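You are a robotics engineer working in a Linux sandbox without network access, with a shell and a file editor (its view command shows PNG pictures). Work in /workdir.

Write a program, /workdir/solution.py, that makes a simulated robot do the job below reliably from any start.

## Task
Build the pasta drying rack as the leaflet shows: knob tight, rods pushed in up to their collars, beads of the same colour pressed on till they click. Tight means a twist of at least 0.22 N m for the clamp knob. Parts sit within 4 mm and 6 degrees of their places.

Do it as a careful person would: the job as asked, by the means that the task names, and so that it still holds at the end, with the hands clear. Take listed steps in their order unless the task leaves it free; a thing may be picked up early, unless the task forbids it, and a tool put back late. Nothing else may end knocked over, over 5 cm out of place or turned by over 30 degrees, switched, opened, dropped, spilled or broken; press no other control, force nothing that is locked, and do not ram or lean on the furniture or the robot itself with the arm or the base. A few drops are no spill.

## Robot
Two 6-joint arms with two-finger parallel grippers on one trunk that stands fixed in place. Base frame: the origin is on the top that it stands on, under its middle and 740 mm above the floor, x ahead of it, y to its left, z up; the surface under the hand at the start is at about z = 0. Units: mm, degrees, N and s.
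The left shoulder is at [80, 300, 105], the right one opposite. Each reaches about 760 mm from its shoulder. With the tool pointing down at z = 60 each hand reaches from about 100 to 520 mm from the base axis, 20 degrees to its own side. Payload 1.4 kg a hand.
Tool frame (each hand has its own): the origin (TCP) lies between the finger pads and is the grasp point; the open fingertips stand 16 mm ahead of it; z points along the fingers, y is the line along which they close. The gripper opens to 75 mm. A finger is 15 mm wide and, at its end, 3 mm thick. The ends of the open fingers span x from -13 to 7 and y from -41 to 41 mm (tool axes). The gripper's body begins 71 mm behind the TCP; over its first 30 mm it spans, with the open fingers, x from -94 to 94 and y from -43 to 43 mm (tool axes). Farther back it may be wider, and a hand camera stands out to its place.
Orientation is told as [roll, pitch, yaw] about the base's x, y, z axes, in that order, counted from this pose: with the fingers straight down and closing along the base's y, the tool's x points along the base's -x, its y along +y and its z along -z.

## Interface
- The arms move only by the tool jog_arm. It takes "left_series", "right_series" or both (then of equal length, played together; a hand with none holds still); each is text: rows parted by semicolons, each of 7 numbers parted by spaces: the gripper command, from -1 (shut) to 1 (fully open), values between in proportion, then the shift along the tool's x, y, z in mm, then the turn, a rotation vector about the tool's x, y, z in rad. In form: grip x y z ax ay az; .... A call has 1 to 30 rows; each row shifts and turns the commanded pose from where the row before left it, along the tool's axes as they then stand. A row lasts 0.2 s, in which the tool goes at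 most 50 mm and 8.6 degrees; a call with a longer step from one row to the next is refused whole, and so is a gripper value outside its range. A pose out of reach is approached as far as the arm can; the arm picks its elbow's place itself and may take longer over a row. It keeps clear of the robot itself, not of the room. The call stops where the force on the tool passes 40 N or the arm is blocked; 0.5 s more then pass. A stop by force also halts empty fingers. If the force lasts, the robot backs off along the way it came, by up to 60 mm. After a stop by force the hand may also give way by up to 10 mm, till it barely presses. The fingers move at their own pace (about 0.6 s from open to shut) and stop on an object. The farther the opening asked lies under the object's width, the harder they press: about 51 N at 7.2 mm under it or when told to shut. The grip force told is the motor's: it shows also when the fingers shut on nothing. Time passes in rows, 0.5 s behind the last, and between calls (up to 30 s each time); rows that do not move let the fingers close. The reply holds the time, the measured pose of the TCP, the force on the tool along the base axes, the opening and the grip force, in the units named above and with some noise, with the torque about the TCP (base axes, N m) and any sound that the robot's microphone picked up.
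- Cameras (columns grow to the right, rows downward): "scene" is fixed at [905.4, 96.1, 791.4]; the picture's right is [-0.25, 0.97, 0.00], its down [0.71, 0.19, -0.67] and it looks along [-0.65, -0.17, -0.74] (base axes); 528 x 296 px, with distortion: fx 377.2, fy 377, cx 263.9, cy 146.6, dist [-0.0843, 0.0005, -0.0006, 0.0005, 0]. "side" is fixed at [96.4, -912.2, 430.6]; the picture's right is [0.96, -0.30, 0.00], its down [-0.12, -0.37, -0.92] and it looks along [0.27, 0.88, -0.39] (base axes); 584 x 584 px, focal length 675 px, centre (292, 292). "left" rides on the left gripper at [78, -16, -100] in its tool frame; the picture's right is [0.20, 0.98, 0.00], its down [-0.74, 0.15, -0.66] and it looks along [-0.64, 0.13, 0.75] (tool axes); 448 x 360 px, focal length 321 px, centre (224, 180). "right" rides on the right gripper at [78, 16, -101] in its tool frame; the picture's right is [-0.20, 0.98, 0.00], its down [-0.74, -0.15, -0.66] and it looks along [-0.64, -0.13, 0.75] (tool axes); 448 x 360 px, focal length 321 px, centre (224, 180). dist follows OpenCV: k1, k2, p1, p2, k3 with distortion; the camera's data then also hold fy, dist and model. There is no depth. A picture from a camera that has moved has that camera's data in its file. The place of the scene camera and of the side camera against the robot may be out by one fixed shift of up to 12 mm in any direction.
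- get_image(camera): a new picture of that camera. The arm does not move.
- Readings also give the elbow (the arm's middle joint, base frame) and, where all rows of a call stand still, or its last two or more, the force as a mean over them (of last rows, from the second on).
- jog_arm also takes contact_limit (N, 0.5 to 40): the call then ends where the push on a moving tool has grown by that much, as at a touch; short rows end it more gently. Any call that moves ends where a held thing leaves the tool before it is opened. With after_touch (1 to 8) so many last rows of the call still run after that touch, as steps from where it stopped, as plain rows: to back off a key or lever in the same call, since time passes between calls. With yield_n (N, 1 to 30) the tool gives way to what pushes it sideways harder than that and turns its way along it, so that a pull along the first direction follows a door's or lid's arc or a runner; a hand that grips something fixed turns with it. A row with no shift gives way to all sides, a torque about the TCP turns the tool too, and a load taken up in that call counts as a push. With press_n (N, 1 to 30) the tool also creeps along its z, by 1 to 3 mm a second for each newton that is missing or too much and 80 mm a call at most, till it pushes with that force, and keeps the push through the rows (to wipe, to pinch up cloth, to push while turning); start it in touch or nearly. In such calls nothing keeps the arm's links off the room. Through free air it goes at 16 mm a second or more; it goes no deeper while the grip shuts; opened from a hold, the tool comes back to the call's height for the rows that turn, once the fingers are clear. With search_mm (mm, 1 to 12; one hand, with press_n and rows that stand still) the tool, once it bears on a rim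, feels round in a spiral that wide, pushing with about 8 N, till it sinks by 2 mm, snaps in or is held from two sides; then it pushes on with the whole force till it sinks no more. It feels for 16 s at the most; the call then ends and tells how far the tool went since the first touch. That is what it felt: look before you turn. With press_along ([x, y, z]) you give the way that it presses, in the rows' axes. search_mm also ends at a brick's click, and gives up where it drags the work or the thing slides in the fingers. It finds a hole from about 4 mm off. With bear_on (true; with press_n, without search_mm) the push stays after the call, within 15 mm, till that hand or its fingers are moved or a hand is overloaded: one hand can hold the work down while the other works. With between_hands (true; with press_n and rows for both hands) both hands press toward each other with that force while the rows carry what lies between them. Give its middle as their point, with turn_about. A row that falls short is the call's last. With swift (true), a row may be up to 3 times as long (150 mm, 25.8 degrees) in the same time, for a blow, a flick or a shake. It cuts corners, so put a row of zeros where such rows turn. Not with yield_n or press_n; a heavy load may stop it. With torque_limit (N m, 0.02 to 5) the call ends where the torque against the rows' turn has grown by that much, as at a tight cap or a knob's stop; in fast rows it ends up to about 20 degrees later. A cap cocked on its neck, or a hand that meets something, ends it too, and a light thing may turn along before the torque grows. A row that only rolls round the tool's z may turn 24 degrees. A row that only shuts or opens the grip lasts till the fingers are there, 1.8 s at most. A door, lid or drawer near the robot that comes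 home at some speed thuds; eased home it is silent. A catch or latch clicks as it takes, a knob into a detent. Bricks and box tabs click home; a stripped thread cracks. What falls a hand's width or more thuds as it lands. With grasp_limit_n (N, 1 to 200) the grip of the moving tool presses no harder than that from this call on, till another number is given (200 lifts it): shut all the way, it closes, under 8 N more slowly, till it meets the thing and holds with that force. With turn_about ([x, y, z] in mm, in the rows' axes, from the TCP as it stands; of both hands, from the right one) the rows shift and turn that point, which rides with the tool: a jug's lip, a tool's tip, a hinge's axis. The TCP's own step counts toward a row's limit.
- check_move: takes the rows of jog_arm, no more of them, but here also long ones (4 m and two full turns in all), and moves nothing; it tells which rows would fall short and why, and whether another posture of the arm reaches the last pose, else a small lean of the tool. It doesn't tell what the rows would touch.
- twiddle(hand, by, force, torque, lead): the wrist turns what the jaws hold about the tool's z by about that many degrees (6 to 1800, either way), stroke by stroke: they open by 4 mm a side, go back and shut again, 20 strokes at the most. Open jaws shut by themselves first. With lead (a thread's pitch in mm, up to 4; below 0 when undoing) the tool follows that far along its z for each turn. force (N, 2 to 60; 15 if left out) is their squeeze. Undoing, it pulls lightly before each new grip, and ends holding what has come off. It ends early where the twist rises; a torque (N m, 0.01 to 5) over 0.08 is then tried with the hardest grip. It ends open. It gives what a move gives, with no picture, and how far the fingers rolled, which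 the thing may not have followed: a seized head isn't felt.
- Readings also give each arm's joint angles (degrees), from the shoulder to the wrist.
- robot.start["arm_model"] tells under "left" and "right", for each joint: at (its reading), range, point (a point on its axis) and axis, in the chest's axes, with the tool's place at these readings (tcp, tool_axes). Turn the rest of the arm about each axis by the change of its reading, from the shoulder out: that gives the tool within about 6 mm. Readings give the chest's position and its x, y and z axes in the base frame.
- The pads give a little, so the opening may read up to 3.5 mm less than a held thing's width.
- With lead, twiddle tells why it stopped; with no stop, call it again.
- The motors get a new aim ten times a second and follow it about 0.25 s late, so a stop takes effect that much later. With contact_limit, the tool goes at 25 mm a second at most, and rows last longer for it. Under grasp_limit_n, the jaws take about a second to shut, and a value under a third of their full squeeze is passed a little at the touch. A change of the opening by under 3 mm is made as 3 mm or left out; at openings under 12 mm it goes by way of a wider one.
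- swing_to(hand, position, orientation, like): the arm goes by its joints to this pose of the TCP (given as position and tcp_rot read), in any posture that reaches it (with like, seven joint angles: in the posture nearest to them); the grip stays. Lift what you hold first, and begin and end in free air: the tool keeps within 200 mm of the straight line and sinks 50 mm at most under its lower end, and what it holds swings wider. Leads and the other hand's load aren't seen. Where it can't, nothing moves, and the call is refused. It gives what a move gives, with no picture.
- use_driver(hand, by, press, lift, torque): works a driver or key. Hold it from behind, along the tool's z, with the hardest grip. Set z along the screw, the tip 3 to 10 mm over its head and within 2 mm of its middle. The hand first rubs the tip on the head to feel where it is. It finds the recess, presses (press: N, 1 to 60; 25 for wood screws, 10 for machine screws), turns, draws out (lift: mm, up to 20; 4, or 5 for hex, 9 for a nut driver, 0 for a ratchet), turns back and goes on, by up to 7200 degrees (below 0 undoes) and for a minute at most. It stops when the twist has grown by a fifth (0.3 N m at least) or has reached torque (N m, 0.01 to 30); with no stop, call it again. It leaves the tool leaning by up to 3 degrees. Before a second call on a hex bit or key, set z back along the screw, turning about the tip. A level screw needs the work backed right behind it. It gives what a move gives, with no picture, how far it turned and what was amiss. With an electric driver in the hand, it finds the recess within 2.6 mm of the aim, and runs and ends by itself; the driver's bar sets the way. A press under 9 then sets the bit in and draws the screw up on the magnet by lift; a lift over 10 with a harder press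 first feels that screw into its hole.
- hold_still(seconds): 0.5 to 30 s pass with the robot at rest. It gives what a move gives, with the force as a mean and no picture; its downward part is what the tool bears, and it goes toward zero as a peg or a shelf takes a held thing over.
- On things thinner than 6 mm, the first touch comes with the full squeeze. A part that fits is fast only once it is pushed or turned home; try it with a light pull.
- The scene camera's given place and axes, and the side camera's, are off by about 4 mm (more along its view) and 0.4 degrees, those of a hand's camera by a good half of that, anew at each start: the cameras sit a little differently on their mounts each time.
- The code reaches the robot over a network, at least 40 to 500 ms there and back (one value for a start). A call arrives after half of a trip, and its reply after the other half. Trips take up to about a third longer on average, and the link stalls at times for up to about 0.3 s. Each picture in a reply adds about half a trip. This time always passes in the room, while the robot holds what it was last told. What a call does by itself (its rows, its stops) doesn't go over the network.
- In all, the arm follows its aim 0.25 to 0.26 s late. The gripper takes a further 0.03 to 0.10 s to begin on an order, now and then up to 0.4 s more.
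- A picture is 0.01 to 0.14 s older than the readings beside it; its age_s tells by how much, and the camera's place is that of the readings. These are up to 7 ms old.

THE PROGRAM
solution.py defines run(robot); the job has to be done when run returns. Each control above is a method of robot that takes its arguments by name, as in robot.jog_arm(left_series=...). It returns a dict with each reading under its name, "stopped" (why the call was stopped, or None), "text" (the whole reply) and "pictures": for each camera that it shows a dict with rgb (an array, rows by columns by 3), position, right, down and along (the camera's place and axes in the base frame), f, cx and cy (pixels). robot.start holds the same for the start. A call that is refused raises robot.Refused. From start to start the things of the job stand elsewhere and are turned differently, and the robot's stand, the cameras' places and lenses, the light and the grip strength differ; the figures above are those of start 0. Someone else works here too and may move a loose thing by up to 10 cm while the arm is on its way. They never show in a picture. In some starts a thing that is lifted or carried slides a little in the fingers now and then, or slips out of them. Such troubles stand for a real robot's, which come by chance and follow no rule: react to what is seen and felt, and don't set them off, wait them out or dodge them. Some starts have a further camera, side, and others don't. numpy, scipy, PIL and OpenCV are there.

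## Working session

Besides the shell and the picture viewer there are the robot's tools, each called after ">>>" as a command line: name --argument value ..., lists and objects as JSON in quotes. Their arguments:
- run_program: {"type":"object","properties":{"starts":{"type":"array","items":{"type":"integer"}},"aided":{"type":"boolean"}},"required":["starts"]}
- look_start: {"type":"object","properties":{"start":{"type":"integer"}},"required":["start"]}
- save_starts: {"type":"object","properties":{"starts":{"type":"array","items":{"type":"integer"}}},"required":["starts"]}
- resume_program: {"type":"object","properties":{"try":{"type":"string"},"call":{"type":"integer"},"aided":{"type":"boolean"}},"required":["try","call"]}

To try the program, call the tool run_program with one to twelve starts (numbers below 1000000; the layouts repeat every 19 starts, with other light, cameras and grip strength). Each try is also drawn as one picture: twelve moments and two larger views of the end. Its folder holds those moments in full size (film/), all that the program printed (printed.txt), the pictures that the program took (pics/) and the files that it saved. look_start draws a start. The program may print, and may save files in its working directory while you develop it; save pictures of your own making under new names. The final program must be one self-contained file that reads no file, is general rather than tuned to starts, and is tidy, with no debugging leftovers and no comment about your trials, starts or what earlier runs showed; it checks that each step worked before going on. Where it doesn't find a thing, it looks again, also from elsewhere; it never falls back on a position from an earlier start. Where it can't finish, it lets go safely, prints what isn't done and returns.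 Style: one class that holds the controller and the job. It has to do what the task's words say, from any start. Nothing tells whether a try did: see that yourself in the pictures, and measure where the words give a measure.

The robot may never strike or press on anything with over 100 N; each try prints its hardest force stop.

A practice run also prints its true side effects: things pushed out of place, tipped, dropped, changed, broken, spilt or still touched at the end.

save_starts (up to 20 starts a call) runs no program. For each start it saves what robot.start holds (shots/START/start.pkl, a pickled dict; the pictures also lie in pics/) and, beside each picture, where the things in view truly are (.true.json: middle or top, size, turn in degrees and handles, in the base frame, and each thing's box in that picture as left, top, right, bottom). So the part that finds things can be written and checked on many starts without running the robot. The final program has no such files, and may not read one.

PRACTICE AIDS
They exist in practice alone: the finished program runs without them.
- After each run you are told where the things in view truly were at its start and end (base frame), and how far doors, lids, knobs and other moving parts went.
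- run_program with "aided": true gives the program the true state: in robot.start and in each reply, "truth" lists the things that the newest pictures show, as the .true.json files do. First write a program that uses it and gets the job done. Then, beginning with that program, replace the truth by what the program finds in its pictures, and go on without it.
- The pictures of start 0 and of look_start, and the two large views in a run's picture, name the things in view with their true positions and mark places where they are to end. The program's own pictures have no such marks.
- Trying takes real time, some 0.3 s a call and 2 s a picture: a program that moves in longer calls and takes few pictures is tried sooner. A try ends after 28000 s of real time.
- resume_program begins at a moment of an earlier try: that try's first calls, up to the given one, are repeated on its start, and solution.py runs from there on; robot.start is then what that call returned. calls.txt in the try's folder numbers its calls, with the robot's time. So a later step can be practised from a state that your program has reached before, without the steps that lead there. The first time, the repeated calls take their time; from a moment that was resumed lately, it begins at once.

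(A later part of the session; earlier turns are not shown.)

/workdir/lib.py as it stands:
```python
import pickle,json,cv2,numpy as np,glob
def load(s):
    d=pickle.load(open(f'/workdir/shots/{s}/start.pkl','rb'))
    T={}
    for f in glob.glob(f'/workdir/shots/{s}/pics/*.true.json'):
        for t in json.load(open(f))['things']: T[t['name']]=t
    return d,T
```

```bash
cd /workdir && cat src/e_see.py src/f_move.py
```

```text
# ---------------------------------------------------------------- the controller and the job

MODEL_DOUBT = doubt(0.2, 0.15)
LYING_DOUBT = doubt((30, 30, 0.3), (0.1, 0.1, 12))
LEAST_MATCH, LEAST_WORTH = 0.45, 0.45
SURPRISE = 25.0
REGIONS = {"base": ((300, 0), 220), "tray": ((320, 230), 160), "holder": ((320, -300), 160), "leaflet": ((450, 0), 160)}


class RackBuilder:
    """Keeps one joint estimate of the arms' errors, the cameras and the parts, and builds the rack with it."""

    def __init__(self, robot):
        self.robot, self.random = robot, np.random.default_rng(0)
        self.spread, self.things, self.arms = np.zeros((0, 0)), {}, {}
        for hand in HANDS:
            self.arms[hand] = new_arm(robot.start["arm_model"][hand], np.array(robot.start["chest position"]))
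            self.arms[hand].slot = self.add_unknowns(np.diag(JOINT_DOUBTS.ravel() ** 2))
            self.arms[hand].shift_slot = self.add_unknowns(np.eye(3) * 40 ** 2)
        self.read(robot.start)
        for hand, arm in self.arms.items():
            self.expect(hand, None, arm.reading, doubt(3, 50))
            arm.command = arm.reading
            arm.mount = inv(arm.reading) @ new_view(robot.start["pictures"][hand]).T
            self.add_thing(hand + " camera", new_shape())
            self.put(hand + " camera", hand, arm.mount, doubt(2.5, 0.25))
            self.add_thing(hand + " fingers", finger_outline())
            self.put(hand + " fingers", hand, np.eye(4), doubt(0.15, 0.1))
        self.add_thing("scene camera", new_shape())
        self.put("scene camera", None, new_view(robot.start["pictures"]["scene"]).T, doubt(9, 0.45))
        self.add_thing("mast", tube_shape((30, 0, 0), (-20, 0, 400), 45))
        self.put("mast", None, np.eye(4), doubt(0, 0))
        self.add_thing("tray", tray_shape(), turns=range(-45, 45, 8), step=9)
        self.add_thing("holder", holder_shape(), turns=range(-40, 41, 5), step=9)
        self.add_thing("leaflet", leaflet_shape(), turns=range(-30, 31, 5), step=10, loose=True, roughness=15)
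        self.add_thing("base", base_shape(), turns=range(-90, 90, 10), step=9, loose=True)
        self.add_thing("post", post_shape(), turns=range(-90, 90, 30), twins=[90], step=6, level=-12, loose=True)
        self.add_thing("beam", beam_shape(), turns=range(0, 360, 6), twins=[180], step=6, level=BEAM_HALF[2], loose=True)
        self.add_thing("disc", disc_shape(), loose=True)
        self.add_thing("knob", knob_shape(), loose=True)
        for colour in HOLES:
            self.add_thing(colour + " rod", rod_shape(colour), turns=range(0, 360, 4), level=21, loose=True)
            self.add_thing(colour + " bead", bead_shape(colour), twins=range(30, 360, 30), level=10, loose=True)

    # ------------------------------------------------------------ the estimate

    def add_unknowns(self, spread):
        first = len(self.spread)
        self.spread = block_diag(self.spread, spread)
        return slice(first, len(self.spread))

    def add_thing(self, name, shape, turns=(0,), twins=(), step=4, level=0.0, loose=False, roughness=1.0):
        """A search tries the turns at places a step apart, then the twins: turns that hardly change the outline.

        level tells how high the thing's origin lies over what it rests on."""
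        self.things[name] = SimpleNamespace(shape=shape, turns=turns, twins=twins, step=step, level=level, parent=None,
                                            local=None, lost=False, roughness=roughness, freedom=LYING_DOUBT * loose,
                                            slot=self.add_unknowns(np.zeros((6, 6))))

    def known(self, name):
        return self.things[name].local is not None

    def put(self, name, parent, local, spread):
        """Starts a thing's estimate anew, as a pose on its parent (a hand, another thing or the table)."""
        thing = self.things[name]
        thing.parent, thing.local, thing.lost = parent, local, False
        self.spread[thing.slot] = self.spread[:, thing.slot] = 0
        self.spread[thing.slot, thing.slot] = spread

    def loosen(self, name, spread):
        slot = self.things[name].slot
        self.spread[slot, slot] += spread

    def place(self, name):
        """Where a hand's tool or a thing truly is."""
        if name is None:
            return np.eye(4)
        if name in self.arms:
            return self.arms[name].true
        return self.place(self.things[name].parent) @ self.things[name].local

    def motions(self, name):
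        """How a hand or thing moves in the base frame with each of the unknowns."""
        slopes = np.zeros((6, len(self.spread)))
        if name in self.arms:
            slopes[:, self.arms[name].slot] = self.arms[name].slopes
            slopes[:3, self.arms[name].shift_slot] = np.eye(3)
        elif name is not None:
            slopes = self.motions(self.things[name].parent)
            slopes[:, self.things[name].slot] += adjoint(self.place(name))
        return slopes

    def slopes_between(self, frame, name):
        """How a thing moves against a frame with each of the unknowns, along its own axes."""
        return adjoint(inv(self.place(name))) @ (self.motions(name) - self.motions(frame))

    def spread_between(self, frame, name):
        slopes = self.slopes_between(frame, name)
        return slopes @ self.spread @ slopes.T

    def refresh(self, hand):
        arm = self.arms[hand]
        factors = error_factors(arm, arm.q)
        T, points, axes, _ = chain(arm, arm.q + (arm.errors * factors).sum(0))
        twists = np.radians(np.c_[np.cross(points + arm.shift, axes), axes].T)
        arm.true = shifted(T, arm.shift)
        arm.slopes = (twists[:, None] * factors).reshape(6, -1)

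    def learn(self, slopes, information, pull):
        """One Kalman step; pull is the measured difference times its information."""
        shared = self.spread @ slopes.T
        gain = shared @ np.linalg.inv(np.eye(6) + information @ slopes @ shared)
        change = gain @ pull
        self.spread = self.spread - gain @ information @ shared.T
        self.spread = (self.spread + self.spread.T) / 2
        for thing in self.things.values():
            if thing.local is not None:
                thing.local = nudge(thing.local, change[thing.slot])
        for hand, arm in self.arms.items():
            arm.errors = arm.errors + change[arm.slot].reshape(arm.errors.shape)
            arm.shift = arm.shift + change[arm.shift_slot]
            self.refresh(hand)

    def expect(self, name, frame, local, spread):
        """Takes it as measured that a thing lies at a pose in a frame."""
        information = np.linalg.inv(spread)
        miss = offset(self.place(name), self.place(frame) @ local)
        self.learn(self.slopes_between(frame, name), information, information @ miss)

    def attach(self, name, parent):
        """From now on the thing moves with this parent."""
        thing, change = self.things[name], np.eye(len(self.spread))
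        change[thing.slot] = self.slopes_between(parent, name)
        thing.parent, thing.local = parent, inv(self.place(parent)) @ self.place(name)
        self.spread = change @ self.spread @ change.T

    def note_posture(self, hand, reading, near):
        """Takes in a new reading of the tool; joints that have turned sit anew in their backlash."""
        arm = self.arms[hand]
        q = solve_joints(arm, reading, near)
        q = near if q is None else q
        turn = q - arm.q
        arm.play = np.clip(arm.play + turn / 0.15, -1, 1)
        kept = np.ones(len(self.spread))
        kept[arm.slot][-6:] = np.exp(-np.abs(turn) / 3)
        arm.errors[-1] *= kept[arm.slot][-6:]
        self.spread *= np.outer(kept, kept)
        self.spread[arm.slot, arm.slot] += np.diag((1 - kept[arm.slot] ** 2) * JOINT_DOUBTS.ravel() ** 2)
        arm.q, arm.reading = q, reading
        self.refresh(hand)

    def read(self, reply):
        for hand, arm in self.arms.items():
            self.note_posture(hand, tool_reading(reply, hand), np.array(reply[hand + "_joint angles"])[arm.joints])
            arm.gap, arm.force = reply[hand + "_finger_gap"], np.array(reply[hand + "_force"])
        return reply

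    # ------------------------------------------------------------ seeing

    def picture(self, hand):
        view = new_view(self.robot.get_image(camera=hand)["pictures"][hand])
        arm, other = self.arms[hand], OTHER[hand]
        view.camera, view.hand, view.reading, view.q = hand + " camera", hand, view.T @ inv(arm.mount), arm.q
        view.fingers, view.bodies = hand_shape(round(arm.gap), False), self.bodies(other, self.arms[other].q)
        return self.recall(view)

    def recall(self, view):
        """Sets the estimate to the posture in which a view was taken."""
        if view.hand:
            self.note_posture(view.hand, view.reading, view.q)
        view.T = self.place(view.camera)
        return view

    def solids(self, but=()):
        return [(thing.shape, self.place(name)) for name, thing in self.things.items()
                if name not in but and thing.local is not None and thing.shape.solids]

    def blockers(self, view, name):
        """All that may hide a thing in a view."""
        if not self.things[name].shape.solids:
            return [(*body, 0.7) for body in self.solids()]
        own = [(view.fingers, view.T @ inv(self.things[view.camera].local))] if view.hand else []
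        return [(*body, 0.7) for body in self.solids([name]) + view.bodies + own]

    def track(self, view, name, guess=None, least=LEAST_MATCH):
        """Fits a thing near its expected pose. Tells whether it is there, or None if the view doesn't show it."""
        thing, expected, spread = self.things[name], self.place(name), self.spread_between(view.camera, name)
        blockers = self.blockers(view, name)
        starts = [expected] if guess is None else [guess, expected]
        edges = outline(view, thing.shape, starts[0], blockers)
        if len(edges.points) < 20 or np.ptp(edges.pixels, axis=0).max() < 14:
            return None
        slopes = edge_slopes(view, expected, edges)
        blur = np.sqrt(((slopes @ spread) * slopes).sum(1).mean())
        room = 4 * spread + doubt(0.8, 0.6)
        if blur > 2.5:
            steps = self.random.multivariate_normal(np.zeros(6), spread * min(1, 8 / blur) ** 2, 5)
            starts += [nudge(starts[0], step) for step in steps]
        fits = [fit_edges(view, thing.shape, T, expected, room, blockers, int(np.clip(3 + 2 * blur, 4, 12)))
                for T in starts]
        fit = max(filter(None, fits), key=lambda fit: fit.match * fit.count ** 0.3, default=None)
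        if fit is None or fit.match < least:
            return False
        step = offset(expected, fit.T)
        noise = thing.roughness ** 2 * MODEL_DOUBT + sight_doubt(view, fit) + doubt(*0.1 * size_of(step))
        if surprise(step, spread + noise) > SURPRISE:
            if surprise(step, spread + noise + thing.freedom) < SURPRISE:
                self.loosen(name, thing.freedom)
            else:
                noise = noise + np.outer(step, step)
        soften = np.linalg.inv(np.eye(6) + fit.information @ noise)
        pull = (fit.information + np.linalg.inv(room)) @ step
        self.learn(self.slopes_between(view.camera, name), soften @ fit.information, soften @ pull)
        view.T, thing.lost = self.place(view.camera), False
        return True

    def ground(self, point, but=None):
        """The heights on which a thing at a point of the base frame may rest: two where it is near an edge."""
        levels = []
        for name, top in (("base", BASE_TOP), ("tray", TRAY_TOP), ("holder", HOLDER_TOP)):
            if name != but and self.known(name):
                beyond = (np.abs(apply(inv(self.place(name)), point)) - self.things[name].shape.high)[:2].max()
                if beyond < -10:
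                    return [top]
                levels += [top] * int(beyond < 10)
        return levels + [0.0]

    def judge(self, views, name, T):
        """How well the views show a thing that lies about at T, and its fit in each of them."""
        fits, shape = [], self.things[name].shape
        for view in views:
            sway = adjoint(inv(T)) @ view.sway
            spread = sway @ self.spread @ sway.T + doubt((6, 6, 0.3), (0.2, 0.2, 400 / shape.radius))
            fits.append(fit_edges(view, shape, T, T, spread, self.blockers(view, name), 9))
        shown = [fit for fit in fits if fit]
        if not shown:
            return 0, fits
        colours = np.concatenate([fit.colours for fit in shown])
        worth = np.average([fit.match for fit in shown], weights=[fit.count for fit in shown])
        share = min(sum(fit.edges.share for fit in shown), 1)
        return worth * min(share / 0.3, 1) * share ** 0.15 * (1 - 0.5 * (1 - colours).sum() / (len(colours) + 3)), fits

    def find(self, views, name, centre, reach, levels=(0.0,), turns=None):
        """Searches views for a thing that lies, on one of the levels, within reach of a centre."""
        thing, guesses = self.things[name], []
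        for view, level in product(views, levels):
            view.sway = self.motions(self.recall(view).camera)
            rests = [flat(0, 0, level + thing.level, turn) for turn in (thing.turns if turns is None else turns)]
            guesses += [(score, T) for score, T in search_places(view, thing.shape, rests, centre, reach, thing.step)
                        if score > 0.08 and (len(levels) == 1 or level in self.ground(T[:3, 3], name))]
        guesses = [T for _, T in sorted(guesses, key=lambda guess: -guess[0])[:8]]
        guesses += [T @ flat(0, 0, 0, turn) for T in guesses[:2] for turn in thing.twins]
        verdicts = [(*self.judge(views, name, T), T) for T in guesses]
        worth, fits, T = max(verdicts, default=(0, None, None),
                             key=lambda entry: (entry[0] - LEAST_WORTH) * sum(fit.count for fit in entry[1] if fit))
        if worth < LEAST_WORTH:
            return False
        sightings = sorted(((view, inv(view.T) @ fit.T, fit.match * fit.count) for view, fit in zip(views, fits) if fit),
                           key=lambda sighting: -sighting[2])
        self.put(name, None, T, LYING_DOUBT)
        for view, local, _ in sightings:
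            self.track(self.recall(view), name, view.T @ local)
        return True

    def look(self, hand, *names):
        """Takes a picture, improves the estimate by the fixed things and the named ones, and tells which it saw."""
        view = self.picture(hand)
        for name in ("tray", "holder"):
            if self.known(name):
                self.track(view, name)
        view.seen = {name: self.track(view, name) for name in names if self.known(name)}
        return view

    # ------------------------------------------------------------ planning

    def aim(self, hand, T, near=None):
        """The joint readings at which the tool truly is at T, or None where that is out of reach."""
        arm = self.arms[hand]
        q = solve_joints(arm, shifted(T, -arm.shift), near)
        q = None if q is None else q - joint_errors(arm, q)
        return q if joint_room(arm, q) > 1.5 and q[2] > 12 else None

    def bodies(self, hand, q, gap=None):
        """The arm's foot and links and its gripper in a posture."""
        arm = self.arms[hand]
        T, _, _, links = chain(arm, q + joint_errors(arm, q))
        gripper = hand_shape(round(arm.gap if gap is None else gap))
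        return [(shape, shifted(place, arm.shift)) for shape, place in (*zip(arm.links, links), (gripper, T))]

    def carried(self, name, hand):
        parent = self.things[name].parent
        return parent == hand or parent in self.things and self.carried(parent, hand)

    def obstacles(self, hand, but=()):
        bodies = self.solids([*but, *(name for name in self.things if self.carried(name, hand))])
        return bodies if OTHER[hand] in but else bodies + self.bodies(OTHER[hand], self.arms[OTHER[hand]].q)

    def load(self, hand, T):
        """What the hand holds, with the tool at T."""
        held = self.arms[hand].held
        return [(self.things[held].shape, T @ self.things[held].local)] if held else []

    def clearance(self, hand, q, obstacles, limit, gap=None, load=True):
        """The least distance, up to the limit, of the arm and its load from the obstacles, the table and itself."""
        bodies = self.bodies(hand, q, gap)
        moving = bodies[-1:] + (self.load(hand, bodies[-1][1]) if load else [])
        for body, guard in zip(moving, (SELF_GUARD, 0)):
            limit = min(limit, apply(body[1], body[0].cloud)[:, 2].min())
            for own in bodies[:2]:
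                limit = gap_between(body, own, limit + guard) - guard
        for body, obstacle in product(moving + bodies[1:-1], obstacles):
            limit = gap_between(body, obstacle, limit)
        return limit

    def trouble(self, hand, poses, obstacles, gap):
        """How awkward it is to take the tool through the poses: 0 with room all round, infinite if it can't be."""
        arm, postures = self.arms[hand], [None]
        for T in poses:
            postures.append(self.aim(hand, T, postures[-1]))
            if postures[-1] is None:
                return np.inf
        room = min(joint_room(arm, q) for q in postures[1:])
        clear = min(self.clearance(hand, q, obstacles, 8, gap, False) for q in postures[1:])
        return np.inf if clear < 0.5 else max(12 - room, 0) ** 2 / 10 + (8 - clear) ** 2 / 5

    def route(self, hand, goal, margin):
        """Postures by which the arm gets to the goal posture clear of everything, or None."""
        arm, obstacles = self.arms[hand], self.obstacles(hand)
        ends = [self.clearance(hand, q, obstacles, margin) - 1.5 for q in (arm.q, goal)]
        nodes = [arm.q, goal, (arm.q + goal) / 2]
        nodes += [q - (0, lift, 0, 0, 0, 0) for q in nodes for lift in (7, 15, 28)]
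        nodes += [nodes[self.random.integers(len(nodes))] + self.random.normal(size=6) * (22, 14, 14, 18, 12, 30)
                  - (0, 12, 0, 0, 0, 0) for _ in range(70)]
        nodes = nodes[:2] + [q for q in nodes[2:] if joint_room(arm, q) > 4 and 20 < q[2] < 150 and q[1] > -60]
        scale = np.array([6, 6, 5, 3, 2.5, 2])
        cost = np.linalg.norm((np.array(nodes)[:, None] - nodes) * scale, axis=2) + 40
        free, tried = set(), set()
        while len(tried) < 150:
            lengths, before = dijkstra(cost, indices=0, return_predecessors=True)
            if not np.isfinite(lengths[1]):
                break
            way = [1]
            while way[0]:
                way.insert(0, before[way[0]])
            for a, b in zip(way, way[1:]):
                if (a, b) not in free:
                    tried.add((a, b))
                    if b > 1 and self.clearance(hand, nodes[b], obstacles, margin) < margin:
                        cost[b] = cost[:, b] = np.inf
                        break
                    steps = np.linspace(nodes[a], nodes[b], int(cost[a, b] / 16) + 2)[1:-1]
                    needs = [min(margin, *(ends[i] + 0.12 * np.linalg.norm((q - nodes[i]) * scale) for i in (0, 1)))
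                             for q in steps]
                    if any(self.clearance(hand, steps[i], obstacles, margin) < needs[i]
                           for i in self.random.permutation(len(steps))):
                        cost[a, b] = cost[b, a] = np.inf
                        break
                    free.add((a, b))
            else:
                return [nodes[i] for i in way]
        return None

    # ------------------------------------------------------------ moving

    def drive(self, ways, **options):
        """Leads each hand's command through its poses; the reply also tells whether all were played."""
        count, before = max(map(len, ways.values())), {hand: (self.arms[hand].q, self.aimed(hand)) for hand in ways}
        ways = {hand: [self.arms[hand].command, *poses, *poses[-1:] * (count - len(poses))] for hand, poses in ways.items()}
        for first in range(0, count, 30):
            parts = {hand: poses[first:first + 31] for hand, poses in ways.items()}
            series = {hand + "_series": ";".join(" ".join(f"{value:.5f}" for value in (self.arms[hand].grip, *offset(a, b)))
                                                 for a, b in zip(poses, poses[1:])) for hand, poses in parts.items()}
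            reply = self.read(self.robot.jog_arm(**series, **options))
            reply["done"] = not reply["stopped"] and "out of reach" not in reply["text"]
            for hand, poses in parts.items():
                self.arms[hand].command = poses[-1] if reply["done"] else self.arms[hand].reading
            if not reply["done"]:
                break
        for hand, (q, aimed) in before.items():
            arm = self.arms[hand]
            arm.push = arm.push * reply["done"]
            arm.slack = np.where(np.abs(arm.q - q) > 0.08, FRICTION * np.sign(arm.q - q),
                                 np.clip(arm.slack + self.aimed(hand) - aimed, -FRICTION, FRICTION)) * reply["done"]
        return reply

    def aimed(self, hand):
        """The joint angles that the arm is told to take."""
        arm = self.arms[hand]
        q = solve_joints(arm, arm.command, arm.q)
        return arm.q if q is None else q

    def pause(self, hand, rows=1, **options):
        return self.drive({hand: [self.arms[hand].command] * rows}, **options)

    def weigh(self, hand, share=0.6):
        """Notes how the joints sag under their command; for a tool that hangs free."""
        arm = self.arms[hand]
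        arm.sag = arm.sag + share * (np.clip(self.aimed(hand) - arm.q - arm.slack - arm.push, -1.2, 1.2) - arm.sag)

    def swing(self, hand, postures):
        """Goes through postures, straight in the joints."""
        arm = self.arms[hand]
        steps = np.vstack([np.linspace(a, b, 12)[:-1] for a, b in zip(postures, postures[1:])] + postures[-1:])
        arm.push = np.zeros(6)
        reply = self.drive({hand: paced([arm.command] + [chain(arm, q)[0] for q in steps[1:]], 30 if arm.held else 45)})
        last = postures[-1] - postures[-2]
        arm.play = np.where(np.abs(last) > 1, np.sign(last), arm.play)
        arm.slack = FRICTION * arm.play
        self.refresh(hand)
        self.weigh(hand)
        return reply["done"]

    def travel(self, hand, T, margin=14.0):
        """Takes the tool to T on a free way."""
        goal = self.aim(hand, T)
        way = None if goal is None else self.route(hand, goal, margin) or self.route(hand, goal, margin / 2)
        return way is not None and self.swing(hand, way)

    def commands(self, hand, poses, pace, force=(0, 0, 0), twist=(0, 0, 0), point=(0, 0, 0)):
        """The commands that take the tool straight through the poses in spite of the joints' friction and sag,
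        and have it end pushing with a force and a twist at a point of the tool."""
        arm = self.arms[hand]
        postures = [arm.q]
        for T in paced([arm.true, *poses], pace):
            q = solve_joints(arm, shifted(T, -arm.shift), postures[-1])
            postures.append(postures[-1] if q is None else q - joint_errors(arm, q))
        slack, push, commands = arm.slack, flex(arm, postures[-1], force, twist, point), [arm.command]
        for before, q, share in zip(postures, postures[1:], np.linspace(0, 1, len(postures))[1:]):
            slack = np.clip(slack + 4 * (q - before), -FRICTION, FRICTION)
            command = chain(arm, q + arm.sag + slack + arm.push + share * (push - arm.push))[0]
            count = int(size_of(offset(commands[-1], command))[1] / max(pace / 5, 2)) + 1
            commands += [blend(commands[-1], command, part) for part in np.linspace(0, 1, count + 1)[1:]]
        arm.push = push
        return commands[1:]

    def move(self, hand, T, pace=15.0, force=(0, 0, 0), twist=(0, 0, 0), point=(0, 0, 0), **options):
        """Takes the tool straight to T."""
        return self.drive({hand: self.commands(hand, [T], pace, force, twist, point)}, **options)

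    def settle(self, hand, goal, point=(0, 0, 0), within=1.0, tries=3, free=(0, 0, 0)):
        """Works a free tool on until a point of it is where it would be at the goal.

        A miss along the direction free counts for less."""
        for _ in range(tries):
            self.weigh(hand)
            miss = apply(self.place(hand), point) - apply(goal, point)
            if (np.linalg.norm(miss - 0.7 * (miss @ free) * np.asarray(free)) < within
                    and size_of(offset(self.place(hand), goal))[1] < 1.2 * within):
                return True
            if not self.move(hand, goal, 8)["done"]:
                break
        return False

    def set_gap(self, hand, gap, force=None):
        self.arms[hand].grip = float(np.clip(2 * gap / FULL_GAP - 1, -1, 1))
        return self.pause(hand, **({"grasp_limit_n": force} if force else {}))

    def go_see(self, hand, points, distance, toward=None, lean=10.0, row=115, extra=()):
        """Takes the camera to where it has the points in sight, as near as may be to the wished direction."""
        arm, points = self.arms[hand], np.atleast_2d(points)
        middle, mount = points.mean(0), self.things[hand + " camera"].local
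        toward = bearing(arm, middle) if toward is None else toward
        sight = unit((0, (row - 180) / 321, 1))
        obstacles, failures = self.obstacles(hand) + list(extra), 0
        blockers = [(*body, 0) for body in obstacles if gap_between(body, (POINT, pose(middle)), 12) >= 12]
        choices = sorted(product((0, 12, -12, 25, -25, 45, -45, 70, -70), (0, 10, -10, 20, 32), (1, 1.15, 0.87, 1.35)),
                         key=lambda c: abs(c[0]) + 1.3 * abs(c[1]) + 90 * abs(c[2] - 1))
        for turn, more, scale in choices:
            R = heading(toward + turn, lean + more)
            T = pose(middle - R @ apply(mount, scale * distance * sight), R)
            q = self.aim(hand, T)
            if (q is not None and q[1] > -50 and self.clearance(hand, q, obstacles, 18) >= 18
                    and hidden((T @ mount)[:3, 3], points, blockers).mean() < 0.3):
                if self.travel(hand, T):
                    return True
                failures += 1
                if failures > 3:
                    break
        return False

    def park(self, hand):
        """Takes the hand up and back, out of the other one's way."""
        way = self.route(hand, self.lookout(hand, -10), 14) or self.route(hand, self.lookout(hand, -10), 5)
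        return way is not None and self.swing(hand, way)
```

```bash
cd /workdir && cat src/g_find.py src/h_hands.py src/j_job.py src/z_run.py
```

```text
    # ------------------------------------------------------------ finding the things

    def lookout(self, hand, turn):
        """A posture high up and near the arm's foot, turned toward the other arm."""
        arm = self.arms[hand]
        turn *= -np.sign(arm.foot[1])
        return solve_joints(arm, pose(arm.foot + spin(Z, turn) @ (190, 0, 205), heading(turn, 11)))

    def arm_bodies(self):
        return [body for hand, arm in self.arms.items() for body in self.bodies(hand, arm.q)]

    def look_round(self):
        """Lifts the hands and turns them over the table. Gives the fixed camera's view and each hand's views."""
        shots, views = [(self.robot.start["pictures"]["scene"], self.arm_bodies())], {hand: [] for hand in HANDS}
        for hand, arm in self.arms.items():
            self.move(hand, pose((*arm.reading[:2, 3], 230), heading(0, 28)), 30)
            self.swing(hand, [arm.q, self.lookout(hand, -25)])
        for hand, arm in self.arms.items():
            for turn in (58, 30, 0):
                self.swing(hand, [arm.q, self.lookout(hand, turn)])
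                views[hand].append(self.picture(hand))
                if turn == 58:
                    shots.append((self.robot.get_image(camera="scene")["pictures"]["scene"], self.arm_bodies()))
        overview = new_view(patched(shots))
        overview.camera, overview.hand, overview.bodies = "scene camera", None, []
        return overview, views

    def survey(self):
        """Finds the trays, the leaflet and the parts, and learns the arms' errors on the way."""
        overview, views = self.look_round()
        self.take_bearings(overview, views)
        rods = self.views_of("right", self.place("holder"), ((None, 5, 0, 0), (50, 15, 0, 0), (-35, 15, 0, 0)))
        parts = self.views_of("left", self.place("tray"), ((None, 5, -30, 0), (-50, 15, 0, -40), (20, 15, 40, 0)))
        self.find_parts(rods, parts)

    def views_of(self, hand, T, ways):
        views = []
        for toward, lean, x, y in ways:
            if self.go_see(hand, apply(T, (x, y, 20)), 285, toward, lean, 140):
                views.append(self.picture(hand))
        return views

    def take_bearings(self, overview, views):
        for name in ("base", "tray", "holder"):
            self.find([overview], name, *REGIONS[name])
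        for hand in HANDS:
            names = [name for name in ("base", "tray") if self.known(name)]
            for view in views[hand]:
                self.track(self.recall(view), hand + " fingers")
            tilt = pose(R=search_tilt(views[hand], [(self.things[name].shape, self.place(name)) for name in names]))
            guesses = [{name: inv(view.T @ tilt) @ self.place(name) for name in names} for view in views[hand]]
            for view, guess in zip(views[hand], guesses):
                for name in names:
                    self.track(self.recall(view), name, view.T @ guess[name], 0.6)
        both = views["left"] + views["right"]
        for name in ("base", "tray", "leaflet"):
            if not self.known(name):
                self.find(both, name, *REGIONS[name])
        self.find(views["left"], "post", self.place("tray")[:3, 3], 130, [TRAY_TOP])

    def find_parts(self, rods, parts):
        holder = self.place("holder")
        for colour in HOLES:
            self.find(rods, colour + " rod", holder[:3, 3], 100, [HOLDER_TOP], yaw_of(holder) + np.array([-3, 0, 3]))
        for view in rods:
            self.track(self.recall(view), "holder")
        if not self.known("post"):
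            self.find(parts, "post", self.place("tray")[:3, 3], 130, [TRAY_TOP])
        for name in ("beam", *(colour + " bead" for colour in HOLES), "disc", "knob"):
            self.find(parts, name, self.place("tray")[:3, 3], 140, [TRAY_TOP])
        for view in parts:
            self.track(self.recall(view), "tray")

    # ------------------------------------------------------------ handling

    def best_goal(self, hand, name, held_as, goal, way, but=()):
        """Of the poses that look like the goal, the handiest for a thing held so, and its trouble.

        way lists shifts of the base frame by which the thing must also be able to lie off the goal."""
        kind, obstacles = KINDS[name.split()[-1]], self.obstacles(hand, [name, OTHER[hand], *but])
        choices = [(self.trouble(hand, [shifted(goal @ same, step) @ inv(held_as) for step in way], obstacles,
                                 kind.width + 6) + kind.liking(goal @ same @ inv(held_as), self.arms[hand]), goal @ same)
                   for same in kind.sames]
        return min(choices, key=lambda choice: choice[0])

    def plan_grasp(self, name, hands, goal, way, but=()):
        """The hand and the tool's pose on a thing by which it is best taken from where it lies to a goal."""
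        kind, lying, best = KINDS[name.split()[-1]], self.place(name), (np.inf, None, None)
        for (rank, grasp), hand in product(enumerate(kind.grasps), hands):
            cost = rank + 4 * hands.index(hand)
            if cost < best[0]:
                cost += self.best_goal(hand, name, inv(grasp), goal, way, but)[0]
            obstacles = self.obstacles(hand, [name, OTHER[hand]])
            for same in kind.sames if cost < best[0] else ():
                T = lying @ same @ grasp
                total = cost + kind.liking(T, self.arms[hand])
                if total < best[0]:
                    poses = [T @ pose(-APPROACH * Z), T @ pose(-APPROACH / 2 * Z), T, shifted(T, 30 * Z)]
                    total += self.trouble(hand, poses, obstacles, kind.gap)
                    best = min(best, (total, hand, same @ grasp), key=lambda choice: choice[0])
        return best[1:]

    def take_in_hand(self, hand, name):
        """The jaws have centred the thing and squared it."""
        kind, local = KINDS[name.split()[-1]], inv(self.place(hand)) @ self.place(name)
        for axis in kind.axes:
            direction = local[:3, :3] @ axis
            local = turned(local, align(direction, direction * (1, 0, 1)), np.zeros(3))
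        direction = local[:3, :3] @ kind.axes[0]
        local = shifted(local, -Y * local[1, 3])
        spread = adjoint(inv(local))
        self.put(name, hand, local, spread @ doubt((1.5, 0.3, 1.5), (0.8, 2, 0.8)) @ spread.T)
        self.things[name].freedom = spread @ doubt((6, 0.5, 6), (1.5, 8, 1.5)) @ spread.T
        self.arms[hand].held = name

    def pick(self, hand, name, grasp):
        kind, arm = KINDS[name.split()[-1]], self.arms[hand]
        self.set_gap(hand, kind.gap)
        if not self.travel(hand, self.place(name) @ grasp @ pose(-APPROACH * Z)):
            return False
        for back in (18, 0):
            if not self.look(hand, name).seen[name]:
                return False
            self.weigh(hand)
            self.move(hand, self.place(name) @ grasp @ pose(-back * Z), 8)
        self.settle(hand, self.place(name) @ grasp, within=1.3)
        self.set_gap(hand, 0)
        if abs(arm.gap - kind.width) > 4:
            return False
        self.take_in_hand(hand, name)
        self.move(hand, shifted(self.place(hand), 30 * Z), 8)
        return self.look(hand, name).seen[name]

    def tool_for(self, name, T):
        """Where the tool must be for the thing in its jaws to be at T."""
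        return T @ inv(self.things[name].local)

    def watch(self, hand, name, goal, points, distance, toward=None, lean=15.0):
        """Posts the other hand's camera where it sees the points once the held thing is at the goal."""
        q = self.aim(hand, self.tool_for(name, goal))
        extra = self.bodies(hand, q) + [(self.things[name].shape, goal)]
        return self.go_see(OTHER[hand], points, distance, toward, lean, 125, extra)

    def enter(self, hand, name, target, local, tip, way, depth, probe=7.0):
        """Finds the way in for a held thing whose tip meets the target a depth before its seat at local.

        way is the direction in the target's axes. Each miss makes the places around it less likely."""
        def go(back, aside, pace):
            self.move(hand, self.tool_for(name, self.place(target) @ shifted(local, aside - back * way)), pace)

        def off():
            return apply(inv(self.place(target)) @ self.place(name), tip) - apply(local, tip)

        across = ring(way, 4)[:2]
        cells = grid(*[np.arange(-6, 6.1, 0.5)] * 2, 0)[:, :2]
        catches = np.exp(-(np.linalg.norm(cells[:, None] - cells, axis=2) / 1.6) ** 2)
        odds = np.ones(len(cells))
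        for attempt in range(14):
            if attempt % 3 == 0:
                self.look_both(hand, target, name)
                self.weigh(hand)
            slopes = across @ local[:3, :3] @ np.c_[np.eye(3), np.cross(np.eye(3), tip).T]
            spread = slopes @ self.spread_between(target, name) @ slopes.T + 0.8 ** 2 * np.eye(2)
            prior = (1 + (cells @ np.linalg.inv(spread) * cells).sum(1) / 4) ** -3
            aside = cells[(catches @ (odds * prior)).argmax()] @ across
            for _ in range(3):
                go(depth + 3.5, aside, 4)
                self.weigh(hand)
                if np.linalg.norm(across @ (off() - aside)) < 1.2:
                    break
            start = off()
            go(depth - probe, aside, 3)
            if off() @ way > probe / 2 - depth:
                return True
            odds *= 1 - 0.8 * np.exp(-(np.linalg.norm(cells - across @ (start + off()) / 2, axis=1) / 1.4) ** 2)
            go(depth + 9, aside, 5)
        return False

    def look_both(self, hand, *names):
        return [self.look(eye, *names) for eye in (OTHER[hand], hand)]

    def let_go(self, hand, name, parent, local, spread, back=45.0):
        """Opens the jaws on a thing that now sits on a parent, and draws the tool back along the fingers."""
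        self.move(hand, self.place(hand))
        self.set_gap(hand, KINDS[name.split()[-1]].gap)
        self.arms[hand].held = None
        self.put(name, parent, local, spread)
        self.move(hand, self.place(hand) @ pose(-back * Z), 10)

    # ------------------------------------------------------------ the job

    def build(self):
        self.survey()


def run(robot):
    RackBuilder(robot).build()
```

```bash
cd /workdir && cat mk.sh devh.py ex10.py ex13.py lg.sh mock.py t26.py
```

```text
#!/bin/bash
# mk.sh            -> final program;  mk.sh dev [script.py] -> with logging harness
cd /workdir; cat src/[a-z]_*.py > solution.py
if [ "$1" = dev ]; then cat devh.py >> solution.py; [ -n "$2" ] && cat "$2" >> solution.py; fi
python3 -m py_compile solution.py && wc -l solution.py


# ======================= DEV HARNESS =======================
import pickle, time, traceback, os
np.set_printoptions(linewidth=200, suppress=True, precision=2)
class Rec:
    def __init__(s, robot, n0=0):
        s.r = robot; s.start = robot.start; s.Refused = robot.Refused; s.calls = []; s.n = n0; s.truth = {}; s.t = 0; s.see(robot.start)
    def see(s, r):
        tr = r.get('truth') or []
        if isinstance(tr, dict): tr = tr['things']
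        for t in tr: s.truth[t['name']] = dict(t, n=s.n)
        s.t = r.get('time', s.t)
    def __getattr__(s, k):
        f = getattr(s.r, k)
        def call(**kw):
            r = f(**kw); s.n += 1; s.see(r); s.calls.append((s.n, k, kw, dict(r))); return r
        return call
LOG = None
def say(*a):
    global LOG
    if LOG is None: LOG = open('log.txt', 'w')
    print(*a, file=LOG, flush=True)
def fmt(T): return '%s y%.1f t%.1f' % (T[:3, 3].round(1), yaw_of(T), angle(T[:3, 2], Z))
_fit = fit_edges; FITS = []
def fit_edges(*a, **k):
    f = _fit(*a, **k); FITS.append(f); return f
class Dev(RackBuilder):
    marks = {}
    def picture(s, hand):
        v = super().picture(hand); v.n = s.robot.n; say('#%d t%.0f PIC %s' % (v.n, s.robot.t, hand)); return v
    def track(s, view, name, *a, **k):
        FITS.clear(); T0 = inv(view.T) @ s.place(name); W0 = s.place(name); r = super().track(view, name, *a, **k)
        F = [f for f in FITS if f]
        if F:
            f = max(F, key=lambda f: f.match * f.count ** .3); o = offset(W0, f.T)
            s.marks.setdefault(getattr(view, 'n', 0), []).append((name, r, f.edges.pixels.astype(np.float32), f.support.astype(np.float32)))
            if name not in ('tray', 'holder') or not r or np.abs(o[:3]).max() > 2:
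                say('    %-12s %s m%.2f n%d d%s %s -> %s' % (name, r, f.match, f.count, o[:3].round(1), np.degrees(o[3:]).round(1), fmt(s.place(name))))
        return r
    def judge(s, views, name, T):
        r = super().judge(views, name, T); s.worths.append((round(float(r[0]), 2), T[:3, 3].round().astype(int).tolist(), round(yaw_of(T)))); return r
    def find(s, view, name, *a, **k):
        t = time.time(); s.worths = []; r = super().find(view, name, *a, **k); say('   find', name, r, '%.1fs' % (time.time() - t), sorted(s.worths)[::-1][:4]); return r
    def drive(s, ways, **o):
        p0 = {h: s.arms[h].true[:3, 3] for h in ways}; r = super().drive(ways, **o)
        known = ('time', 'left', 'right', 'chest')
        extra = [l[:110] for l in r['text'].split('\n') if not l.startswith(known) or 'reach' in l or ' hand' in l]
        for h, poses in ways.items():
            a = s.arms[h]
            say('#%d t%.0f %s %dr %s d%s at%s dq%s F%s M%s g%.1f %s' % (s.robot.n, s.robot.t, h[0], len(poses), {k: np.round(v, 2).tolist() for k, v in o.items()} or '', (a.true[:3, 3] - p0[h]).round(1), a.true[:3, 3].round(1),
                (s.aimed(h) - a.q).round(1), a.force, r[h + '_moment'], a.gap, ' | '.join(extra)))
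        return r
    def truth(s, *names):
        for k, v in s.robot.truth.items():
            if any(all(w in k for w in n.split()) for n in names) and 'holder' not in k: say('      TRUTH', k, v['centre'], 'yaw', v['yaw'], 'tilt', v['tilt'], v['foot_top_z'], '@%d' % v['n'])
    def mark(s, tag):
        if not CKS: return
        d = {k: v for k, v in s.__dict__.items() if k != 'robot'}
        pickle.dump((s.robot.n, d), open('ck_%s.pkl' % tag.replace(' ', '_'), 'wb')); say('=== CHECKPOINT', tag, s.robot.n)
    def dump(s):
        for c in s.robot.calls:
            for p in c[3].get('pictures', {}).values():
                if 'rgb' in p and not KEEP: p['jpg'] = cv2.imencode('.jpg', p.pop('rgb'), [1, 95])[1]
        pickle.dump(dict(start=s.robot.start, calls=s.robot.calls, marks=s.marks), open('log.pkl', 'wb'))
def upgrade(c):
    for a in c.arms.values():
        for k in ('slack', 'sag', 'push'): a.__dict__.setdefault(k, np.zeros(6))
    for n, t in c.things.items():
        w = n.split(); f = globals().get(w[-1] + '_shape')
        if f: t.shape = f(*w[:-1])
def run(robot):
    if RESUME:
        n, d = pickle.load(open(RESUME, 'rb')); c = Dev.__new__(Dev); c.__dict__.update(d); c.robot = Rec(robot, n)
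        if 'left_position' in robot.start: c.read(robot.start)
        c.marks = {}; upgrade(c)
    else: c = Dev(Rec(robot))
    try: script(c)
    except BaseException: say(traceback.format_exc()); print(traceback.format_exc()[-700:])
    c.dump(); print('calls', c.robot.n, 'pics', sum(k[1] == 'get_image' for k in c.robot.calls), 'cpu %.0f' % time.process_time())
KEEP = True; RESUME = None; CKS = True
def script(c): c.build()
RESUME='/workdir/runs/012_start5/ck_post_done.pkl'
def st(c,ref,h='left'):
    a=c.arms[h]; say('     off',(c.place(h)-ref)[:3,3],np.degrees(rotvec(c.place(h)[:3,:3]@ref[:3,:3].T)))
def mount(c,name,target,seat,depth,tip,over,see,hands=('left','right'),go=True):
    way=[(0,0,0),(0,0,depth+5),(0,0,over+8)]
    hand,grasp=c.plan_grasp(name,list(hands),c.place(target)@seat,way,[target,'beam','disc'])
    say('grasp',hand,grasp[:3,3],angle(grasp[:3,2],-Z))
    c.park(OTHER[hand])
    ok=c.pick(hand,name,grasp); say('picked',ok); c.mark(name+'_up')
    assert ok
    cost,goal=c.best_goal(hand,name,c.things[name].local,c.place(target)@seat,way,[target,'beam','disc'])
    local=inv(c.place(target))@goal
    assert c.travel(hand,c.tool_for(name,shifted(c.place(target)@local,(over+12)*Z)))
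    say('watch',c.watch(hand,name,shifted(goal,(depth+5)*Z),apply(c.place(target),see),230,70 if hand=='left' else -70,35))
    if over>depth:
        c.look_both(hand,target,name)
        c.move(hand,c.tool_for(name,shifted(c.place(target)@local,(depth+10)*Z)),6)
    c.mark(name+'_over')
    if not go: return hand,local
    assert c.enter(hand,name,target,local,tip,-Z,depth); c.truth(name,target)
    goal=c.tool_for(name,c.place(target)@local); st(c,goal,hand)
    c.move(hand,goal,5); st(c,goal,hand)
    c.move(hand,goal,force=-5*Z); st(c,goal,hand)
    c.look_both(hand,target,name)
    say('rel',fmt(inv(c.place(target))@c.place(name))); c.truth(name,target)
    c.mark(name+'_in')
    return hand,local
def script(c):
    c.put('post','base',pose((0,0,8)),doubt((.4,.4,.2),(.1,.1,1)))
    for name,target,z,depth,tip,over,see in (
        ('beam','post',144.5,24,(0,0,-13),50,[(0,0,150),(0,0,175)]),('disc','post',157.5,23.5,(0,0,0),23.5,[(0,0,165),(0,0,190)])):
        hand,local=mount(c,name,target,pose((0,0,z)),depth,tip,over,see)
        c.let_go(hand,name,target,local,doubt((.5,.5,1),(.1,.1,1)))
        c.look_both(hand,*{'base','post',name})
        say('rel',fmt(inv(c.place(target))@c.place(name))); c.truth(name,target); c.mark(name+'_done')
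    hand,local=mount(c,'knob','post',pose((0,0,181)),0,(0,0,0),0,[(0,0,175),(0,0,195)],go=False)
    c.look_both(hand,'post','beam','disc','knob'); c.mark('knob_seen')
RESUME='/workdir/runs/021_start5/ck_disc_done.pkl'
def st(c,ref,h='left'):
    a=c.arms[h]; say('     off',(c.place(h)-ref)[:3,3],np.degrees(rotvec(c.place(h)[:3,:3]@ref[:3,:3].T)))
def mount(c,name,target,seat,depth,tip,over,see,hands=('left','right'),go=True):
    way=[(0,0,0),(0,0,depth+5),(0,0,over+8)]
    hand,grasp=c.plan_grasp(name,list(hands),c.place(target)@seat,way,[target,'beam','disc'])
    say('grasp',hand,grasp[:3,3],angle(grasp[:3,2],-Z))
    c.park(OTHER[hand])
    ok=c.pick(hand,name,grasp); say('picked',ok); c.mark(name+'_up')
    assert ok
    cost,goal=c.best_goal(hand,name,c.things[name].local,c.place(target)@seat,way,[target,'beam','disc'])
    local=inv(c.place(target))@goal
    assert c.travel(hand,c.tool_for(name,shifted(c.place(target)@local,(over+12)*Z)))
    say('watch',c.watch(hand,name,shifted(goal,(depth+5)*Z),apply(c.place(target),see),230,70 if hand=='left' else -70,35))
    if over>depth:
        c.look_both(hand,target,name)
        c.move(hand,c.tool_for(name,shifted(c.place(target)@local,(depth+10)*Z)),6)
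    c.mark(name+'_over')
    if not go: return hand,local
    assert c.enter(hand,name,target,local,tip,-Z,depth); c.truth(name,target)
    goal=c.tool_for(name,c.place(target)@local); st(c,goal,hand)
    c.move(hand,goal,5); st(c,goal,hand)
    c.move(hand,goal,force=-5*Z); st(c,goal,hand)
    c.look_both(hand,target,name)
    say('rel',fmt(inv(c.place(target))@c.place(name))); c.truth(name,target)
    c.mark(name+'_in')
    return hand,local

def script(c):
    hand,local=mount(c,'knob','post',pose((0,0,181)),0,(0,0,0),0,[(0,0,175),(0,0,195)],go=False)
    a=c.arms[hand]; b=bearing(a,c.place('post')[:3,3]); now=yaw_of(c.place(hand)@pose(R=TOOL_DOWN))
    local=local@flat(0,0,0,wrap(b+45-now)); c.move(hand,c.tool_for('knob',c.place('post')@shifted(local,10*Z)),20)
    c.look_both(hand,'post','beam','disc','knob'); c.mark('knob_seen')
    def rel(): say('REL',fmt(inv(c.place('post'))@c.place('knob'))); c.truth('knob','base')
    def goal(z,turn=0): return c.tool_for('knob',c.place('post')@shifted(local,z*Z)@flat(0,0,0,turn))
    c.move(hand,goal(4),4); c.settle(hand,goal(4),free=Z); rel()
    c.move(hand,goal(-6),3); rel()
    z=(inv(c.place('post'))@c.place('knob'))[2,3]-181
    c.move(hand,goal(z),force=-4*Z); rel()
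    for i in range(4):
        c.drive({hand:c.commands(hand,[goal(z,-t) for t in range(10,91,10)],40,-4*Z)}); rel()
        z=(inv(c.place('post'))@c.place('knob'))[2,3]-181
        c.move(hand,goal(z,-90)); c.look(OTHER[hand],'post','knob'); c.set_gap(hand,46)
        c.drive({hand:c.commands(hand,[goal(z,-t) for t in range(80,-1,-10)],45)}); c.truth('knob')
        c.set_gap(hand,0)
    c.mark('knob_4')
#!/bin/bash
# lg.sh run [start] [from-pattern]
d=$(ls -d runs/$(printf %03d $1)_start${2:-*} | head -1)
sed -n "/${3:-.}/,\$p" $d/log.txt | grep -v -E "^(left|right|chest|time)[_ :]" | sed 's/  */ /g; s/\[ /[/g; s/ \]/]/g' | cut -c1-${W:-260}
# kinematic stand-in for the robot, to test the planning offline
from off import *
class Fake:
    Refused=RuntimeError
    def __init__(s,c): s.c=c; s.n=0; s.t=0; s.truth={}; s.calls=[]
    def reply(s):
        r=dict(stopped=None,text='',time=s.t,pictures={})
        for h,a in s.c.arms.items():
            q=np.zeros(7); q[a.joints]=a.q; T=a.reading
            r.update({h+'_position':T[:3,3],h+'_tcp_rot':Rotation.from_matrix(T[:3,:3]@TOOL_DOWN).as_euler('xyz',degrees=True),h+'_joint angles':q,h+'_finger_gap':a.gap,h+'_force':np.zeros(3),h+'_moment':[0,0,0],h+'_finger_force':0})
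        return r
    def jog_arm(s,**k):
        s.n+=1; r=s.reply()
        for h,a in s.c.arms.items():
            if h+'_series' not in k: continue
            T=a.command; q=a.q
            for row in k[h+'_series'].split(';'):
                v=np.array(row.split(),float); T=nudge(T,v[1:]); q2=solve_joints(a,T,q); s.t+=.2
                if q2 is None or joint_room(a,q2)<0: r['text']='out of reach'; T=chain(a,q)[0]; break
                q=q2
            Q=np.zeros(7); Q[a.joints]=q; gap=(v[0]+1)/2*FULL_GAP
            for n,t in s.c.things.items():
                kind=KINDS.get(n.split()[-1])
                if kind and t.local is not None and gap<kind.width and gap_between((t.shape,s.c.place(n)),(tube_shape(np.zeros(3),12*Z,3),s.c.place(h)),5)<3: gap=kind.width
            r.update({h+'_position':T[:3,3],h+'_tcp_rot':Rotation.from_matrix(T[:3,:3]@TOOL_DOWN).as_euler('xyz',degrees=True),h+'_joint angles':Q,h+'_finger_gap':gap})
        s.t+=.5; return r
def mock(c):
    c.robot=Fake(c); c.marks={}; return c
from mock import *
exec(open(sys.argv[1]).read())
c=mock(ck(RESUME.split('/')[3][:3],RESUME.split('ck_')[1][:-4],RESUME.split('start')[1].split('/')[0])); CKS=False
c.look=lambda hand,*names: SimpleNamespace(seen={n:True for n in names})
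script(c)
```

```bash
cd /workdir && cat off.py sv.py cr.py && ls runs && cat runs/022_start5/calls.txt | tail -15
```

```text
# offline: load the whole source + harness, replay recorded calls
import sys,glob,pickle,os
for _f in sorted(glob.glob('/workdir/src/[a-y]_*.py')): globals().setdefault('_src',[]).append(open(_f).read())
exec(compile(''.join(_src)+open('/workdir/devh.py').read(),'src','exec'))
from mont import mont
from lib import load
from dev import draw,rundir,tpose
from shapes_dev import NAMES
LOG=sys.stdout; CKS=False
def runlog(n,st=None):
    L=pickle.load(open(rundir(n,st)+'/log.pkl','rb'))
    for c in L['calls']:
        for p in c[3].get('pictures',{}).values():
            if 'jpg' in p: p['rgb']=cv2.imdecode(p['jpg'],1)
    return L
class Replay:
    Refused=RuntimeError
    def __init__(s,L): s.start=L['start']; s.it=iter(L['calls']); s.fake=not any(c[2].get('camera')=='scene' for c in L['calls'])
    def __getattr__(s,k):
        def call(**kw):
            if kw.get('camera')=='scene' and s.fake: return s.start
            c=next(s.it); assert c[1]==k,(c[0],c[1],k); return c[3]
        return call
def truth_poses(t):
    o={NAMES[n][0]:tpose(v,NAMES[n][2],NAMES[n][1]) for n,v in t.items() if n in NAMES}
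    if 'pasta drying rack leaflet' in t: o['leaflet']=tpose(t['pasta drying rack leaflet'],0,90)@pose((-96.5,0,0))
    return o
def overlay(L,n,marks=None,scale=1,crop=None,gamma=.7):
    c=[c for c in L['calls'] if c[0]==n][0]; cam=c[2]['camera']; v=SimpleNamespace(rgb=c[3]['pictures'][cam]['rgb']); it=[]
    for name,ok,px,sup in (L['marks'] if marks is None else marks).get(n,[]):
        it+=[(px[sup>.25],(255,0,0) if ok else (255,255,0)),(px[sup<=.25],(0,0,255))]
    im=draw(v,it,scale,crop,gamma,cam in HANDS); cv2.putText(im,'%d %s'%(n,cam),(4,16),0,.55,(0,255,255),2); return im
def ck(n,tag,st=None):
    k,d=pickle.load(open(rundir(n,st)+'/ck_%s.pkl'%tag,'rb')); c=Dev.__new__(Dev); c.__dict__.update(d); upgrade(c); return c
def errors(c,T):
    o=[]
    for n,P in T.items():
        if not c.known(n): o.append(n+' MISSING'); continue
        per=1 if n in('disc','knob') else 180 if n in ('base','post') else 360
        o.append('%s %s %.0f'%(n,(c.place(n)-P)[:3,3].round().astype(int),wrap(yaw_of(c.place(n))-yaw_of(P),per)))
    return ' | '.join(o)
# sv.py run start cols scale n1 n2 ... | a:b
from off import *
L=runlog(sys.argv[1],sys.argv[2]); pics=[k[0] for k in L['calls'] if k[1]=='get_image']; ns=[]
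for a in sys.argv[5:]:
    if ':' in a: lo,hi=map(int,a.split(':')); ns+=[n for n in pics if lo<=n<=hi]
    else: ns.append(int(a))
mont([overlay(L,n,{} if os.environ.get('RAW') else None,float(sys.argv[4])) for n in ns],'v/a.png',int(sys.argv[3]))
# cr.py run start cols scale n:x,y,w,h ...   (x,y in the picture as stored; 'n:name' centres on a tracked thing)
from off import *
L=runlog(sys.argv[1],sys.argv[2]); ims=[]
for a in sys.argv[5:]:
    n,r=a.split(':'); n=int(n); r=r.split(',')
    if r[0][0].isalpha():
        px=[m[2] for m in L['marks'][n] if m[0]==r[0].replace('_',' ')][-1]; r=[*((px.min(0)+px.max(0))/2),*r[1:]]
    crop=[float(x) for x in r]
    for m in ([{},None] if os.environ.get('BOTH') else [{} if os.environ.get('RAW') else None]): ims.append(overlay(L,n,m,float(sys.argv[4]),crop,float(os.environ.get('G',.7))))
mont(ims,'v/a.png',int(sys.argv[3]))
002_start3
003_start0
004_start7
005_start11
005_start5
005_start7
006_start12
007_start0
007_start13
007_start16
007_start18
007_start3
007_start4
007_start9
008_start19
008_start22
008_start23
008_start28
009_start0
009_start23
009_start28
010_start5
011_start5
012_start5
013_start5
014_start5
015_start5
016_start5
017_start5
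018_start5
019_start5
020_start5
021_start5
022_start5
151 254.1 s jog_arm
152 257.7 s jog_arm
153 259.4 s jog_arm
154 263.4 s jog_arm
155 264.5 s jog_arm
156 264.8 s get_image
157 266.1 s jog_arm
158 269.7 s jog_arm
159 271.4 s jog_arm
160 275.4 s jog_arm
161 276.5 s jog_arm
162 276.8 s get_image
163 278.1 s jog_arm
164 281.7 s jog_arm
165 283.4 s jog_arm
```

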